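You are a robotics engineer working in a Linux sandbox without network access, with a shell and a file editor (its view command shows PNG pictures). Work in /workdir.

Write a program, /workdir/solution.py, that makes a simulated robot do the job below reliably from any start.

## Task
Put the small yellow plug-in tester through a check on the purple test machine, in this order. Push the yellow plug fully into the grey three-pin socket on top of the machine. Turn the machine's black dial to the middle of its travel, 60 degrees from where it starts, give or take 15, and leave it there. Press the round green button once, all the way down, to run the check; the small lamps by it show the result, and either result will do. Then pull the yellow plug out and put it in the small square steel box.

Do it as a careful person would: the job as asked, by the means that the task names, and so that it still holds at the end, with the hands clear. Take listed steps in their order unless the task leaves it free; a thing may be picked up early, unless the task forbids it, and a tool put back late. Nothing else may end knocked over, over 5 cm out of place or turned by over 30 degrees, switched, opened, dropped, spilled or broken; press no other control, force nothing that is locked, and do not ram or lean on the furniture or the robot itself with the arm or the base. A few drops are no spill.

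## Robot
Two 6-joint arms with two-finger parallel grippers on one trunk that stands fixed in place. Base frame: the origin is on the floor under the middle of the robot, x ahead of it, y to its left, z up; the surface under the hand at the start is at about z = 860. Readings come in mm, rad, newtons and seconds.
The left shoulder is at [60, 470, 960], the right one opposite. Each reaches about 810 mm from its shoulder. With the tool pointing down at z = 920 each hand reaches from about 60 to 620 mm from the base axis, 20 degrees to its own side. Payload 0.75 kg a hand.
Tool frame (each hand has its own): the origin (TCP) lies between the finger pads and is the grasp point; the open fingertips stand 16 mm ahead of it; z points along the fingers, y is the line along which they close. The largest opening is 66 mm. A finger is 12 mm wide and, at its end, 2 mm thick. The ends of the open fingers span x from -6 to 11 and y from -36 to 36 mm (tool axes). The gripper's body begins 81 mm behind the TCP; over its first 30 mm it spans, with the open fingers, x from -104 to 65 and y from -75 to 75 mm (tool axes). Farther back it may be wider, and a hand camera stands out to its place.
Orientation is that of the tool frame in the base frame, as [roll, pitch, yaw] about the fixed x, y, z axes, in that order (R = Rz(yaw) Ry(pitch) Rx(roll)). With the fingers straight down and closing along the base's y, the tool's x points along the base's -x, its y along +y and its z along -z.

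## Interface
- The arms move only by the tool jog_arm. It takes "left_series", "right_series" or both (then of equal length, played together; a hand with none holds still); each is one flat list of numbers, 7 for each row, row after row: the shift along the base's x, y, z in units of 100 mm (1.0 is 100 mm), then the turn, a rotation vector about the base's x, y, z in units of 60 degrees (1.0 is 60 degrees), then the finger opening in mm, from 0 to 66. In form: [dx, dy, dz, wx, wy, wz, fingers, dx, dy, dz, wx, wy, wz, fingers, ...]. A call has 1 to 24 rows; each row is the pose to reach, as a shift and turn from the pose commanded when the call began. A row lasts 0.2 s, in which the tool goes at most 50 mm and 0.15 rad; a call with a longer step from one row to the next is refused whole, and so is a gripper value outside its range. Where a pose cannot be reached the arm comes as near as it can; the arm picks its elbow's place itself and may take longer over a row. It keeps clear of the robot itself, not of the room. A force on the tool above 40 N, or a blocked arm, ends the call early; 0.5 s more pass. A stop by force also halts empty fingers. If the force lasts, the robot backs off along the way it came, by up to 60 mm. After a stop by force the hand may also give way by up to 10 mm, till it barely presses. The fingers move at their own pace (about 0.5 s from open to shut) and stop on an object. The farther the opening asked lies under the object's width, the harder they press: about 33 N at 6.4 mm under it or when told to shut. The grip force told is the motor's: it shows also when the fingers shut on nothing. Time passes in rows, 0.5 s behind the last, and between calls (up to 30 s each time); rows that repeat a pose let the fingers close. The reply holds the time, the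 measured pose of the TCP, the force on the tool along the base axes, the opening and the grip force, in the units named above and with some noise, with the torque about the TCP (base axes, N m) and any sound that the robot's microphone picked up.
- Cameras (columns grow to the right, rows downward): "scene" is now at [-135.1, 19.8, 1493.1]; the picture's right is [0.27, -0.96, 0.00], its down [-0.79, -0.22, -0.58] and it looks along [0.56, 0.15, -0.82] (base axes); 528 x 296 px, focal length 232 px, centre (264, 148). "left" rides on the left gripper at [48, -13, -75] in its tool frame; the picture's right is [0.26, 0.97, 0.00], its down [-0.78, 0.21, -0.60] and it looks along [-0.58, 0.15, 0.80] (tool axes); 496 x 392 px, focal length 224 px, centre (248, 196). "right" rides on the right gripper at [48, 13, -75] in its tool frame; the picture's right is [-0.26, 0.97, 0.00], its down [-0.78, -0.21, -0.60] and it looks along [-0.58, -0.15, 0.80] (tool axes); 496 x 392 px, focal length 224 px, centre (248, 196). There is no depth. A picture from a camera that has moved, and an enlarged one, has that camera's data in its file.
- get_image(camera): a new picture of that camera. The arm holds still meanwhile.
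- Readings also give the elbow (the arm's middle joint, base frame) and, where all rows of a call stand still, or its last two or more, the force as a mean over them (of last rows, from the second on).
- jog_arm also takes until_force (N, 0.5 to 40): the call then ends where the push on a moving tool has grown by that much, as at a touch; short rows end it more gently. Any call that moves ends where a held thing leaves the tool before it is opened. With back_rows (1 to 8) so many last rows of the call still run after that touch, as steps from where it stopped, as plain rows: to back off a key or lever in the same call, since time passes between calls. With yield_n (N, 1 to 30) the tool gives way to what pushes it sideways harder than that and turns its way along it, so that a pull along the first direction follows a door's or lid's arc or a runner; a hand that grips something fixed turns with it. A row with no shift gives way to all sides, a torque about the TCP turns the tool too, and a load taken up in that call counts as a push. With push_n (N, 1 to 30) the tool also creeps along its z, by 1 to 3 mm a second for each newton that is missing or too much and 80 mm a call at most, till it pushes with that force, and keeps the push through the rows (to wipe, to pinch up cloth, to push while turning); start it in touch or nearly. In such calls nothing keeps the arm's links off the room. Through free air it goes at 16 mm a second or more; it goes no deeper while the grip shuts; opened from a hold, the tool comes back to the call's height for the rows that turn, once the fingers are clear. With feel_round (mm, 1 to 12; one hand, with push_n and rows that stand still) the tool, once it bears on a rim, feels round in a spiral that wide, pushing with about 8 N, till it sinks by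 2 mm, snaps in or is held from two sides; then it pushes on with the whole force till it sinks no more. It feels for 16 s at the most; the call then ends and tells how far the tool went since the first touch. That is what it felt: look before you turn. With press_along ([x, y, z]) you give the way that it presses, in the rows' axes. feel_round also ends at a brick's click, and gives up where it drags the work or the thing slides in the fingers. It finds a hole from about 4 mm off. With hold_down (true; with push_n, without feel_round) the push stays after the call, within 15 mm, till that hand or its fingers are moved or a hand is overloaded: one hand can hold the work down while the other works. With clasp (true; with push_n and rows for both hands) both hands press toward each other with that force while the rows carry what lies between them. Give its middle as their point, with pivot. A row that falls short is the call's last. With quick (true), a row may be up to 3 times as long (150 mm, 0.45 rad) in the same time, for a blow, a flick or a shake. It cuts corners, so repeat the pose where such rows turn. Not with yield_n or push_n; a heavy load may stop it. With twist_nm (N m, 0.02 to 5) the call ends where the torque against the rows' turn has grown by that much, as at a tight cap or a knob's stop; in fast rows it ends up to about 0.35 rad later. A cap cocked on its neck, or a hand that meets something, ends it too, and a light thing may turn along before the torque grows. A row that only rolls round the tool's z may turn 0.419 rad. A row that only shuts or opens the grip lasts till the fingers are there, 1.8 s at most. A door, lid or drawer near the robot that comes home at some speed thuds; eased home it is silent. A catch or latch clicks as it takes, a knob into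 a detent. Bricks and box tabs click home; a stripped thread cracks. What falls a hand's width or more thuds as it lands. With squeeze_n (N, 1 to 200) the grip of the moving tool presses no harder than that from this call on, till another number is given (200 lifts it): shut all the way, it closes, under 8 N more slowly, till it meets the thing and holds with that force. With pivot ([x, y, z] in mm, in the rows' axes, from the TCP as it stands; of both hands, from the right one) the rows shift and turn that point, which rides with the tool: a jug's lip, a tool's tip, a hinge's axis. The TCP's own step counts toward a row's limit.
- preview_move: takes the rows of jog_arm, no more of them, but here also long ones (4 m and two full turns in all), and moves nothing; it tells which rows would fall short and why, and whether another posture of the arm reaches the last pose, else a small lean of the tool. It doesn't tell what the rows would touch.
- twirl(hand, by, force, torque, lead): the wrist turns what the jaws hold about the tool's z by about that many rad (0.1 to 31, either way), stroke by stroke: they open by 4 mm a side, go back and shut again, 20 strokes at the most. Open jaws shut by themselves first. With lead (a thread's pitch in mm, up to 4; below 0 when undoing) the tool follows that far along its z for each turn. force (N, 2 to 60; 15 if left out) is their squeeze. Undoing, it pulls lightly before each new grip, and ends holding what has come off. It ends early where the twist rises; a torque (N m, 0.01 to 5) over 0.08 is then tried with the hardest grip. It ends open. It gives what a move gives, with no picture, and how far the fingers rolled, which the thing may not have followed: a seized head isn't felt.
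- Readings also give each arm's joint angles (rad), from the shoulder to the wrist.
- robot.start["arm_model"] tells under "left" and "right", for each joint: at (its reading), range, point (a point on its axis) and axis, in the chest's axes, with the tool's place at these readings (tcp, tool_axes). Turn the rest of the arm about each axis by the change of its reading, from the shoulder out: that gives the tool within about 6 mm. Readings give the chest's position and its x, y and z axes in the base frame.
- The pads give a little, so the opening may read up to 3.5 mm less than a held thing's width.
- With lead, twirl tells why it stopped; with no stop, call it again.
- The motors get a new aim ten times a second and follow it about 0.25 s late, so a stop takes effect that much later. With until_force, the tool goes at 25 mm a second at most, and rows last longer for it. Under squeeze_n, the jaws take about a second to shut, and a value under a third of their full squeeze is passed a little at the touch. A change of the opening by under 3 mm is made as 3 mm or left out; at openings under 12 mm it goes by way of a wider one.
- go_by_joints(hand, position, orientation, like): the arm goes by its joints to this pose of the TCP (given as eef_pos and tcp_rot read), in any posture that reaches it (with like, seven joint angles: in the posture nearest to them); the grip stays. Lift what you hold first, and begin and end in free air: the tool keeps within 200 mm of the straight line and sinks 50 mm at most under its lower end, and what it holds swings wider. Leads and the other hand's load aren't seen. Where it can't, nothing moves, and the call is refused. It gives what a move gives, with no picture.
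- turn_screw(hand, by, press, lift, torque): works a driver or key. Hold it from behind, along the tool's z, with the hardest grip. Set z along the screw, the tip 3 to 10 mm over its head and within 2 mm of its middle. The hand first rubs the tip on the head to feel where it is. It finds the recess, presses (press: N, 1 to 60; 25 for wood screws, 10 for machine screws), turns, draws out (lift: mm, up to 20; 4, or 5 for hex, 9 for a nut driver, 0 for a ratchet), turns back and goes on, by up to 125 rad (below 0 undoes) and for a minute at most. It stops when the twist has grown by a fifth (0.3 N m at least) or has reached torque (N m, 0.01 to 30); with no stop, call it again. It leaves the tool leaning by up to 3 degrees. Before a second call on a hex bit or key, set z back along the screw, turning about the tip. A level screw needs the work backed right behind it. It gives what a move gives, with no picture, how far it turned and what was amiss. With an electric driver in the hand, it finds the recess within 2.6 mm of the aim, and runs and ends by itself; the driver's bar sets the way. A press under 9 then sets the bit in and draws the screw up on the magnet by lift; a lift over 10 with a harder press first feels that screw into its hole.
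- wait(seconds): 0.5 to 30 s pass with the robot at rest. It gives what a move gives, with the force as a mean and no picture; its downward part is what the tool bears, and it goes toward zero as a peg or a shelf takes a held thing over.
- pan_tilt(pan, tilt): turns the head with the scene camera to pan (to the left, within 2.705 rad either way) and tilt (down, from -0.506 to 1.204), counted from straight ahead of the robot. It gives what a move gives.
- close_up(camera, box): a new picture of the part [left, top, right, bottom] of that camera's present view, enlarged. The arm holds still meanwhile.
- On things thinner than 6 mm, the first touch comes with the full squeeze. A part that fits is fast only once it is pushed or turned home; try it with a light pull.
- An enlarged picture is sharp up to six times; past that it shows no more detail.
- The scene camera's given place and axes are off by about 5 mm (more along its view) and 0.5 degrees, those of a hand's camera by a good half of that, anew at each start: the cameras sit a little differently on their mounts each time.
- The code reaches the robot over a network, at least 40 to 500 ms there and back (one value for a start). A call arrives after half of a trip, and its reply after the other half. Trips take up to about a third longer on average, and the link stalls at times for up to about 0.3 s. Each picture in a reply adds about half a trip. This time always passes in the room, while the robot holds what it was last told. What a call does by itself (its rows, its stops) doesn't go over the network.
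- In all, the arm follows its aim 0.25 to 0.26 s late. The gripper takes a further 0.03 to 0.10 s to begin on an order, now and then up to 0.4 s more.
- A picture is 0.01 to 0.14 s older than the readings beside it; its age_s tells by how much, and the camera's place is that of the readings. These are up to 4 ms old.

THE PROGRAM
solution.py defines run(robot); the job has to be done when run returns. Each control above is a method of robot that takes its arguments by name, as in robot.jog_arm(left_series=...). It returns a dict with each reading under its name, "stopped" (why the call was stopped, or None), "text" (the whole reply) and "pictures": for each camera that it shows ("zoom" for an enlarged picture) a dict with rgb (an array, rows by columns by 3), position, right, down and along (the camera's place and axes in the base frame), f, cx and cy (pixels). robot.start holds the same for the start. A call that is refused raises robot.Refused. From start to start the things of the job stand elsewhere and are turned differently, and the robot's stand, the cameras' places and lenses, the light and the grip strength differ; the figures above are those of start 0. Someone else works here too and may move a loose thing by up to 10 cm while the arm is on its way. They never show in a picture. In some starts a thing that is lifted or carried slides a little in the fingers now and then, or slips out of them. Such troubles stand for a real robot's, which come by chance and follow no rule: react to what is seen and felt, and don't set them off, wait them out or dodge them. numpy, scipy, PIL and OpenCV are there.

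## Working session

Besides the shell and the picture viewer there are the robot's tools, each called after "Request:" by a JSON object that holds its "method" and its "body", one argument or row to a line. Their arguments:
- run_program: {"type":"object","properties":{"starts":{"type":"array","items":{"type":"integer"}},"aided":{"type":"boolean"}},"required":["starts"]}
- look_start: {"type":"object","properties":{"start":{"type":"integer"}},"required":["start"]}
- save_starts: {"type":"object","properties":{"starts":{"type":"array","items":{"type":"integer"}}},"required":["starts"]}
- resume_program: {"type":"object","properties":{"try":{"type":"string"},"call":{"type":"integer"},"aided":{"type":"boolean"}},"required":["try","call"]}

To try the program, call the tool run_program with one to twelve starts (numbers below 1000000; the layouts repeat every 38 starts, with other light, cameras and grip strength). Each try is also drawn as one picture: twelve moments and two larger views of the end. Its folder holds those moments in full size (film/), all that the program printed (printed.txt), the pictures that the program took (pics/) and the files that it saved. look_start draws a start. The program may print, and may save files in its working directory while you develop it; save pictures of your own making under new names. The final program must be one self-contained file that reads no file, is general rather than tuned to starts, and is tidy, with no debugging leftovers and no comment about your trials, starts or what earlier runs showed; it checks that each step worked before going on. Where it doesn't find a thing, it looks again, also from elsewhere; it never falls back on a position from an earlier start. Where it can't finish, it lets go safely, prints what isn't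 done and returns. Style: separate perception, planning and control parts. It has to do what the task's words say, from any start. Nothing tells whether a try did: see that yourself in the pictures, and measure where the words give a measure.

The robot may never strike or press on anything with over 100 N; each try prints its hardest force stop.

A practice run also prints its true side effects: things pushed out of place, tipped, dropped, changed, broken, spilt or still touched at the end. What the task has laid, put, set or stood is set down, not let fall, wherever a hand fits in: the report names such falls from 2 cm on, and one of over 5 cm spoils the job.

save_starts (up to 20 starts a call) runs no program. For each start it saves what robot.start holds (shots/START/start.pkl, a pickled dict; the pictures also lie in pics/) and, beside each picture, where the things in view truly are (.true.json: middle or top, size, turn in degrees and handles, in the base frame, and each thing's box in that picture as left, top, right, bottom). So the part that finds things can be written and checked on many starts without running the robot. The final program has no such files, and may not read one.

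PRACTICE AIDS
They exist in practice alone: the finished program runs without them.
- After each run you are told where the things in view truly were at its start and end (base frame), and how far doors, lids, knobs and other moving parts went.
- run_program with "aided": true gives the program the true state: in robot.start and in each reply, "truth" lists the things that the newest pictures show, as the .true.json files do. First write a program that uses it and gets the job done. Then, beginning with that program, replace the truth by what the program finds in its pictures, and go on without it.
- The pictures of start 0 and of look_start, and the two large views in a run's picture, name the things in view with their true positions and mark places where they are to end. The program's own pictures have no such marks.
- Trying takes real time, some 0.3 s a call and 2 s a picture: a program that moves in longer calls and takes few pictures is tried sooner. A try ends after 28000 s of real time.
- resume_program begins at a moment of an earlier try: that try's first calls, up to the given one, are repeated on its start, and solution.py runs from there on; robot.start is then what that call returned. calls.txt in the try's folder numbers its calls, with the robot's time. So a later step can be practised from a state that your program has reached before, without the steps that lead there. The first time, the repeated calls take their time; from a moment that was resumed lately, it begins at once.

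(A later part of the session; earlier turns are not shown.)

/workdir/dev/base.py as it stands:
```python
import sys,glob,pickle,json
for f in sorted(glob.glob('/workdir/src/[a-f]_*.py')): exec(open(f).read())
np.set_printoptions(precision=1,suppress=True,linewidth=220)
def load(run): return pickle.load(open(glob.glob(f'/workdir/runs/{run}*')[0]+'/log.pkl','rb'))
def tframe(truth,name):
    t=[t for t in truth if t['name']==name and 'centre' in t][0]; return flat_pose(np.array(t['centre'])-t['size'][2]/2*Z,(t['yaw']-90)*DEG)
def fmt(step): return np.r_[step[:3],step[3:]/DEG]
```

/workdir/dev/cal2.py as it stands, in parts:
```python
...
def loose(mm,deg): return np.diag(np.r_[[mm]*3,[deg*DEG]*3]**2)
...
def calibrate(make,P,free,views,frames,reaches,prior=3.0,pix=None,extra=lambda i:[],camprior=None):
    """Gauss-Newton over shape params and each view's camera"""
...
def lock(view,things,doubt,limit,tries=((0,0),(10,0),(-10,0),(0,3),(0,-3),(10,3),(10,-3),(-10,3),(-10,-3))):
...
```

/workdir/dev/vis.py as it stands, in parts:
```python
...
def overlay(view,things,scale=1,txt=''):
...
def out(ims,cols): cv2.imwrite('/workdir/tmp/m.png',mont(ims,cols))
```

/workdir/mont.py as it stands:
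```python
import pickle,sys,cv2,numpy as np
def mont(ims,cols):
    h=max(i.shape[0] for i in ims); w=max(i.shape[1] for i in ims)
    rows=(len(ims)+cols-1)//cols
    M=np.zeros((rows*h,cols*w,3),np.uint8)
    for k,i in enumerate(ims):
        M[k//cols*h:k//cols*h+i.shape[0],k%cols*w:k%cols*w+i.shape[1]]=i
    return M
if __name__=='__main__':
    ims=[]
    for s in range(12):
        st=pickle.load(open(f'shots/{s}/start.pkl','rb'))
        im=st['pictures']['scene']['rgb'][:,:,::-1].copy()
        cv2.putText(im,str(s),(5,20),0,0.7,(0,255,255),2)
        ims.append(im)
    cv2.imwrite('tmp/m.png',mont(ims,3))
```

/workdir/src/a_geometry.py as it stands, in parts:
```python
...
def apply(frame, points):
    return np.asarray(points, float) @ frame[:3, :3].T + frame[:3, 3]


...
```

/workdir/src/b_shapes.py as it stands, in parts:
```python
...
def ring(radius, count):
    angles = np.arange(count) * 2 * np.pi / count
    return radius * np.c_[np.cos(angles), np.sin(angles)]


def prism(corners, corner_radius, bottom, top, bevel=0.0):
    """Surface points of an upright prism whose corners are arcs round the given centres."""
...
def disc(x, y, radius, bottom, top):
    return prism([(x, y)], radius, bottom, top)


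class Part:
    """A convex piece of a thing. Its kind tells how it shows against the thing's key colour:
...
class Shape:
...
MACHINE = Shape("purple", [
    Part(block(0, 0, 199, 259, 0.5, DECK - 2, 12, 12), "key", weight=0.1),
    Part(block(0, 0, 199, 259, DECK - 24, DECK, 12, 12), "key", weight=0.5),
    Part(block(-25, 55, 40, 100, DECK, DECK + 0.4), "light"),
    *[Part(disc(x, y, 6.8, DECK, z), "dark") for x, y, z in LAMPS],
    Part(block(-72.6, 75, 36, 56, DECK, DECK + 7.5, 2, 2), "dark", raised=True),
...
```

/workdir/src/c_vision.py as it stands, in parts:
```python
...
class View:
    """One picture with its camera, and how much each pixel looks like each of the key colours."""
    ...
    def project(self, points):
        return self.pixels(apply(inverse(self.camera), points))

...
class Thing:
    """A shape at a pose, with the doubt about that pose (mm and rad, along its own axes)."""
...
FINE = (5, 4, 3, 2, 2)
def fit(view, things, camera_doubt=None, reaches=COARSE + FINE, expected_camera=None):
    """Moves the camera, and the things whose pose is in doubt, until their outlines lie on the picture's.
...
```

View /workdir/tmp/m.png

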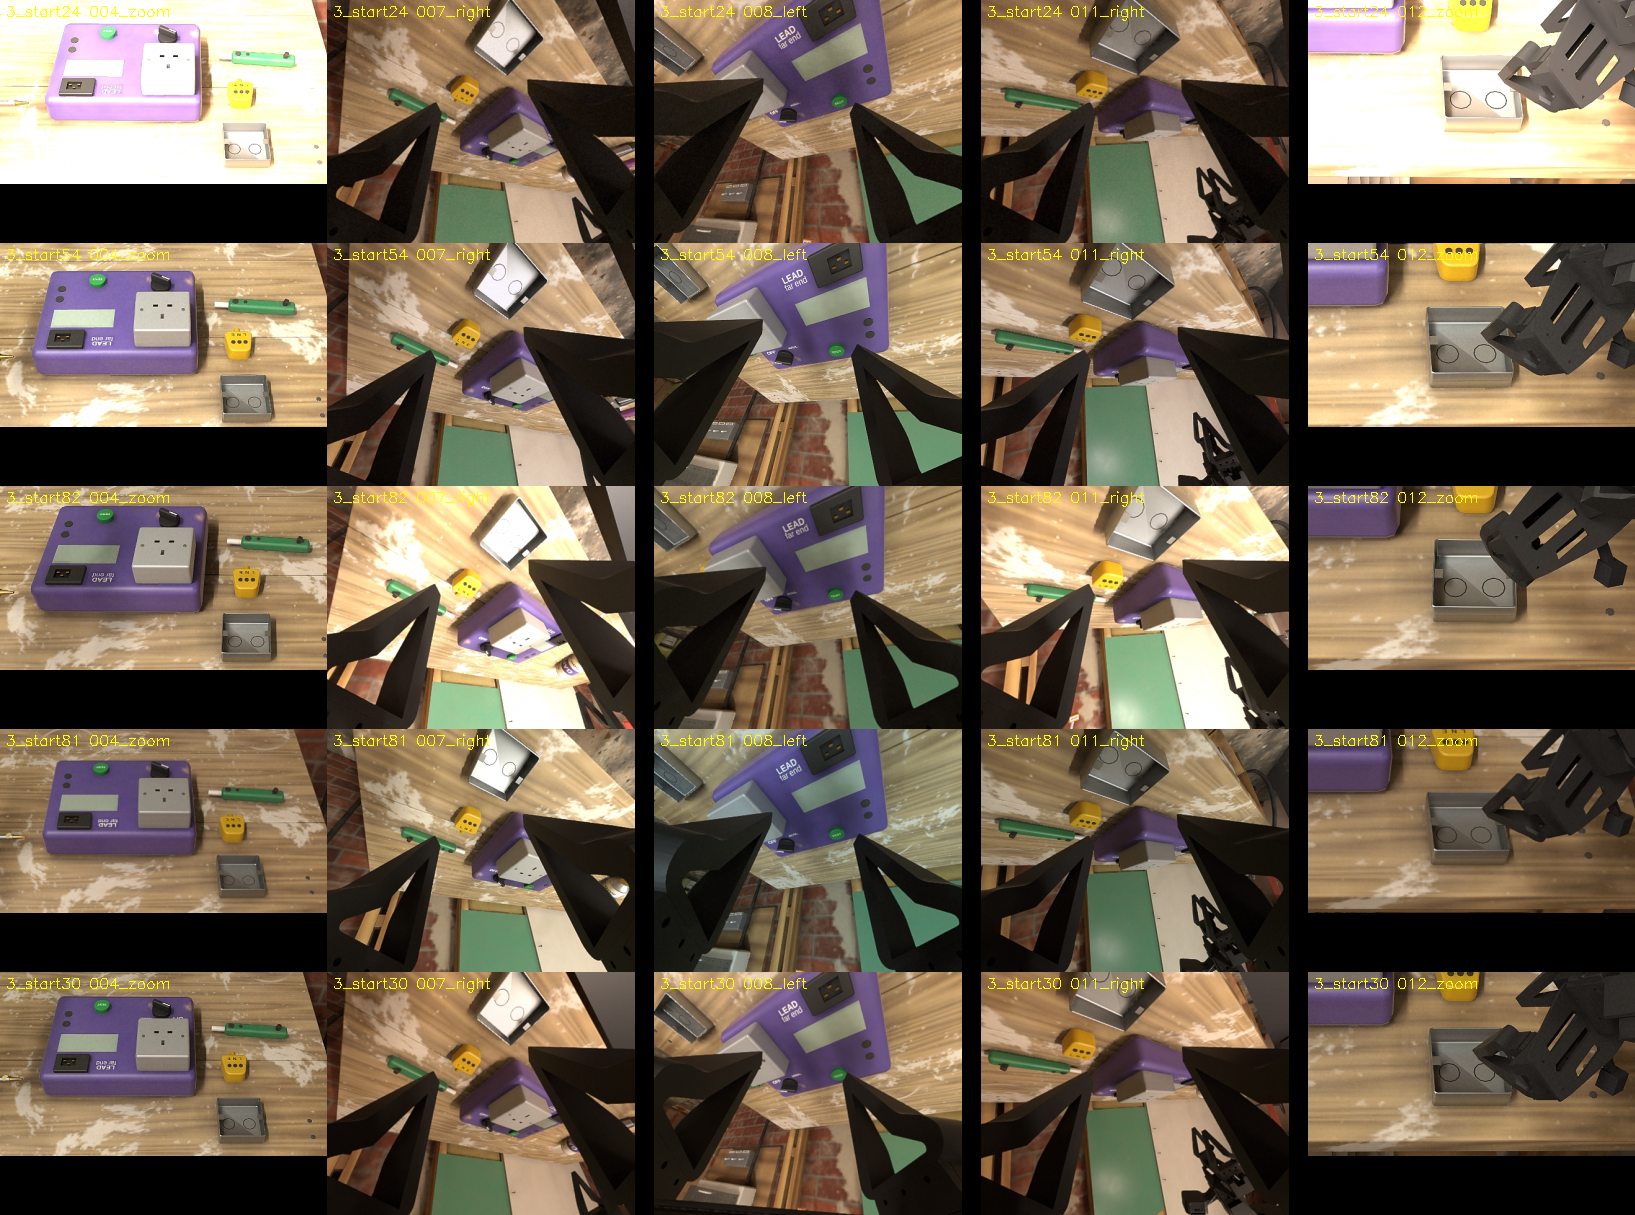

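```bash
cd /workdir; cat dev/cal2.py dev/cal_plug.py dev/vis.py dev/ov.py; python3 dev/ov.py 017 2 23
```

```text
exec(open('/workdir/dev/vis.py').read())
from scipy.optimize import least_squares
def loose(mm,deg): return np.diag(np.r_[[mm]*3,[deg*DEG]*3]**2)
def poly_dist(corners,px):
    a=corners; b=np.roll(corners,-1,0); s=b-a; L=np.linalg.norm(s,axis=1); k=L>1e-6
    n=s[k][:,::-1]*[1,-1]/L[k,None]
    return ((px[:,None]-a[k][None])*n[None]).sum(2).max(1)
def measure(view,things,t,reach):
    d=Drawing(view,things); e=d.edges(t,3.0)
    px=view.pixels(e[0]); off,found,hid=find_edges(view,t.shape.colour,px,e[1],e[2],reach)
    idx=np.array([-1]+[t.shape.parts.index(p) if o is t else -1 for o,p,_ in d.items[1:]])
    return (px+off[:,None]*e[1])[found], idx[e[4]][found]
def resid(view,cam,shape,frame,meas):
    px,idx=meas; r=np.zeros(len(px)); T=inverse(cam)@frame
    for i in np.unique(idx):
        rim=outline(view,apply(T,shape.parts[i].points)); r[idx==i]=poly_dist(view.pixels(rim),px[idx==i])
    return r
def calibrate(make,P,free,views,frames,reaches,prior=3.0,pix=None,extra=lambda i:[],camprior=None):
    """Gauss-Newton over shape params and each view's camera"""
    P0=dict(P)
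    for reach in reaches:
        S=make(P); Sd=[make({**P,k:P[k]+0.05}) for k in free]
        n=len(free); H=np.eye(n)/prior**2; g=-np.array([P[k]-P0[k] for k in free])/prior**2; keep=[]; allr=[]
        for i,(v,F) in enumerate(zip(views,frames)):
            t=Thing(S,F); m=measure(v,[t]+extra(i),t,reach*(1 if v.focal<400 else 1.5))
            r=resid(v,v.camera,S,F,m); allr.append(r)
            A=np.array([(resid(v,v.camera,s,F,m)-r)/0.05 for s in Sd]).T
            h=np.r_[[.05]*3,[2e-4]*3]
            B=np.array([(resid(v,nudged(v.camera,np.eye(6)[j]*h),S,F,m)-r)/h[j] for j in range(6)]).T
            w=1/(1+(r/(0.4*reach))**2)**2
            C=np.linalg.inv(loose(15,4) if camprior is None else camprior(i))
            BB=np.linalg.inv(B.T@(B*w[:,None])+C); AB=A.T@(B*w[:,None]); gb=-B.T@(r*w)-C@step_between(v.told,v.camera)
            H+=A.T@(A*w[:,None])-AB@BB@AB.T; g+=-A.T@(r*w)-AB@BB@gb; keep.append((BB,AB,gb))
        d=np.linalg.solve(H,g)
        for k,x in zip(free,d): P[k]+=x
        for v,(BB,AB,gb) in zip(views,keep): v.camera=nudged(v.camera,BB@(gb-AB.T@d))
        r=np.concatenate(allr); print(reach,len(r),round(np.median(abs(r)),3),round((abs(r)<0.6).mean(),3))
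    sd=np.sqrt(np.diag(np.linalg.inv(H)))
    print({k:(round(float(P[k]),2),round(float(s),2)) for k,s in zip(free,sd)})
    return P
def lock(view,things,doubt,limit,tries=((0,0),(10,0),(-10,0),(0,3),(0,-3),(10,3),(10,-3),(-10,3),(-10,-3))):
    exp=view.camera; best=None
    for dz,roll in tries:
        view.camera=nudged(exp,np.r_[0,0,dz,0,0,roll*DEG])
        for i in range(2):
            s=best_shift(view,things,things[0],limit)
            view.camera=nudged(view.camera,np.r_[0,0,0,s[1]/view.focal*0.8,-s[0]/view.focal*0.8,0])
        fit(view,things,doubt,(16,12,8,5,3,2,2),exp)
        if best is None or things[0].matched>best[0]: best=(things[0].matched,view.camera)
    view.camera=best[1]; return fit(view,things,doubt,(2,2),exp)
exec(open('/workdir/dev/cal2.py').read())
def toolpose(r,h): return pose(r[h+'_eef_pos'],Rotation.from_euler('xyz',r[h+'_tcp_rot']).as_matrix())
PP=dict(a=15.5,b=15.5,c1=10,c2=15,r=7,bev=3,h=26,z0=0,sr=4.5,sl=36,sz=13,dx=-4,dy=10,dr=3.3)
def plug(P):
    stub=np.array([(x,u,P['sz']+w) for x in (20,P['sl']) for u,w in ring(P['sr'],16)])
    return Shape('yellow',[Part(stub,'key',weight=0.5),Part(prism([(-P['a'],P['c1']),(-P['a'],-P['c1']),(P['b'],P['c2']),(P['b'],-P['c2'])],P['r'],P['z0'],P['h'],P['bev']),'key')]
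       +[Part(disc(P['dx'],k*P['dy'],P['dr'],P['h'],P['h']+0.3),'dark') for k in (-1,0,1)])
if __name__=='__main__':
    V=[];F=[];N=[];C=[];E=[]
    for run,M,names in (('007_start9',(410,100),'008_right 013_right 016_right 018_right 021_right'),('004_start0',(510,0),'010_right')):
        for n in names.split():
            v=View(loadpic(f'/workdir/runs/{run}/pics/{n}')); m=Thing(MACHINE,flat_pose((*M,860),0)); t=Thing(plug(PP),flat_pose((M[0]-44,M[1]-200,860),0))
            lock(v,[m],loose(7,3),60); c=fit(v,[m],loose(7,3),FINE,v.told); v.told=v.camera
            fit(v,[t],c*4,(7,7,7)+FINE)
            V.append(v);F.append(t.frame);N.append(n);C.append(c*4);E.append([m])
    L=pickle.load(open('/workdir/runs/016_start10/log.pkl','rb'))
    for name,kw,r in L:
        if name=='get_image' and 'right' in r['pictures']:
            v=View(r['pictures']['right']); q=[t for t in r['truth'] if 'plug' in t['name']][0]
            t=Thing(plug(PP),flat_pose(np.array(q['centre'])-[0,0,13],(q['yaw']-90)*DEG))
            fit(v,[t],loose(10,3))
            V.append(v);F.append(t.frame);N.append('g');C.append(loose(10,3));E.append([])
    calibrate(plug,PP,[k for k in PP if k not in('h',)],V,F,(6,5,4,3,3,2,2,2),camprior=lambda i:C[i],extra=lambda i:E[i])
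    ims=[]
    for v,f,n,e in zip(V,F,N,E):
        o=overlay(v,[Thing(plug(PP),f)]+e,3,n); c=(v.project(apply(f,[0,0,13]))*3).astype(int); o=cv2.copyMakeBorder(o,250,250,250,250,0); ims.append(o[c[1]+50:c[1]+450,c[0]+50:c[0]+450])
    out(ims,4)
import sys,json,pickle,glob
for f in ('a_geometry','b_shapes','c_vision'): exec(open(f'/workdir/src/{f}.py').read())
sys.path.insert(0,'/workdir')
from mont import mont
np.set_printoptions(precision=2,suppress=True,linewidth=200)
def loadpic(path):
    c=json.load(open(path+'.json')); c['rgb']=cv2.imread(path+'.png')[:,:,::-1].copy(); return c
def overlay(view,things,scale=1,txt=''):
    im=cv2.resize(view.rgb.astype(np.uint8)[:,:,::-1],None,fx=scale,fy=scale,interpolation=cv2.INTER_CUBIC)
    d=Drawing(view,things)
    for t in things:
        e=d.edges(t,3.0) if t.shape.colour else None
        if e is None or not len(e[0]): continue
        px=view.pixels(e[0]); off,found,hid=find_edges(view,t.shape.colour,px,e[1],e[2],2)
        for p,o,f,h in zip(px,off,found,hid):
            c=(0,255,0) if f and abs(o)<0.6 else (0,255,255) if f else (255,128,0) if h else (0,0,255)
            cv2.circle(im,tuple(np.round(((p+0.5)*scale-0.5)*16).astype(int)),10,c,-1,cv2.LINE_AA,4)
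    cv2.putText(im,txt,(4,14),0,0.45,(0,255,255),1)
    return im
def out(ims,cols): cv2.imwrite('/workdir/tmp/m.png',mont(ims,cols))
exec(open('/workdir/dev/vis.py').read())
run=glob.glob(f'/workdir/runs/{sys.argv[1]}*')[0]; L=pickle.load(open(run+'/log.pkl','rb'))
sc=float(sys.argv[2]); ims=[]
for i in map(int,sys.argv[3:]):
    r=L[i][2]; v=View(list(r['pictures'].values())[0])
    if 'dbg' in r:
        v.camera=r['dbg'][0]; T=[Thing(s,f) for s,f in zip((MACHINE,PLUG),r['dbg'][1])]
        if len(r['dbg'][2])>1: T.append(Thing(PLUG,v.camera@r['dbg'][2][1]))
    else: T=[]
    ims.append(overlay(v,T,sc,str(i)))
out(ims,3 if len(ims)>4 else 2)
```

View /workdir/tmp/m.png

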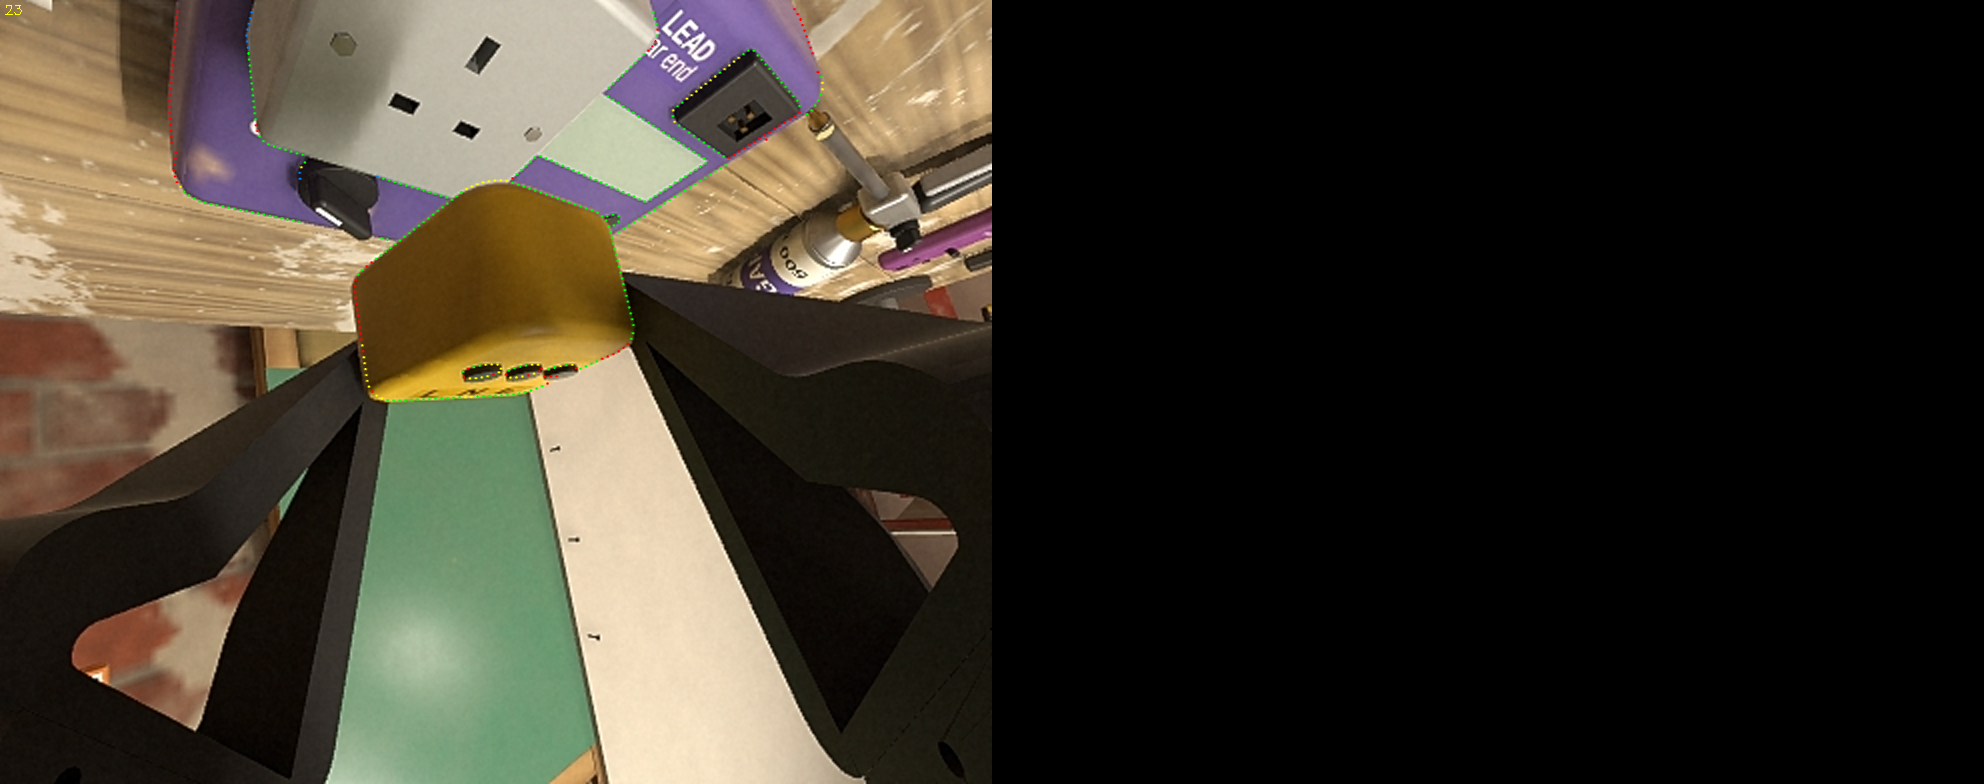

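```bash
cd /workdir; cat > dev/cal_plug2.py <<'E'
exec(open('/workdir/dev/cal2.py').read())
exec(open('/workdir/dev/base.py').read()); np.set_printoptions(precision=2)
PP=dict(a=13.6,b=13.9,c1=9.6,c2=14.5,r=8.1,bev=4,h=26,z0=0,sr=4.7,sl=36,sz=13,dx=-4,dy=10,dr=3.4,dh=1.2)
def plug(P):
    stub=np.array([(x,u,P['sz']+w) for x in (20,P['sl']) for u,w in ring(P['sr'],16)])
    return Shape('yellow',[Part(stub,'key',weight=0.5),Part(prism([(-P['a'],P['c1']),(-P['a'],-P['c1']),(P['b'],P['c2']),(P['b'],-P['c2'])],P['r'],P['z0'],P['h'],P['bev']),'key')]
       +[Part(disc(P['dx'],k*P['dy'],P['dr'],P['h'],P['h']+P['dh']),'dark') for k in (-1,0,1)])
V=[];F=[];C=[]
for run,idx in (('017',(4,6,11,16,23,32,37,40)),('028',(14,16)),('025',(8,))):
    L=load(run)
    for i in idx:
        r=L[i][2]; v=View(list(r['pictures'].values())[0]); cam,fr,cov=r['dbg']; v.camera=v.told=cam
        f=cam@cov[1] if len(cov)>1 else fr[1]
        v.covers=[]; t=Thing(plug(PP),f); fit(v,[t],loose(4,2),(7,7)+FINE); V.append(v); F.append(f); C.append(loose(6,2))
for s in (0,3,9,12,14,21):
    L=load(f'029_start{s}'); 
    for i in (4,7):
        r=L[i][2]; v=View(list(r['pictures'].values())[0]); m=Thing(MACHINE,tframe(L[0][2]['truth'],'appliance tester')); t=Thing(plug(PP),tframe(L[0][2]['truth'],'plug-in socket tester'))
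        if i==7: lock(v,[m,t],loose(7,3),60,((0,0),))
        else: fit(v,[m,t],loose(6,.5))
        c=fit(v,[m],loose(7,3),FINE,v.told); v.told=v.camera; V.append(v); F.append(t.frame); C.append(c*2)
calibrate(plug,PP,[k for k in PP if k not in('h',)],V,F,(5,4,3,3,2,2,2,2),camprior=lambda i:C[i])
ims=[]
for v,f in list(zip(V,F))[:15]:
    o=overlay(v,[Thing(plug(PP),f)],2); c=(v.project(apply(f,[0,0,13]))*2).astype(int); o=cv2.copyMakeBorder(o,250,250,250,250,0); ims.append(o[c[1]+120:c[1]+380,c[0]+90:c[0]+410])
out(ims,5)
E
python3 dev/cal_plug2.py
```

```text
5 2200 0.398 0.685
4 2182 0.255 0.883
3 2170 0.257 0.894
3 2172 0.254 0.886
2 2163 0.251 0.89
2 2161 0.256 0.879
2 2159 0.248 0.879
2 2159 0.248 0.883
{'a': (13.25, 0.28), 'b': (13.7, 0.3), 'c1': (9.09, 0.1), 'c2': (14.21, 0.07), 'r': (8.31, 0.1), 'bev': (2.75, 0.2), 'z0': (0.63, 0.18), 'sr': (4.83, 0.1), 'sl': (35.69, 0.36), 'sz': (13.16, 0.2), 'dx': (-3.94, 0.27), 'dy': (10.02, 0.09), 'dr': (2.85, 0.06), 'dh': (1.8, 0.09)}
```

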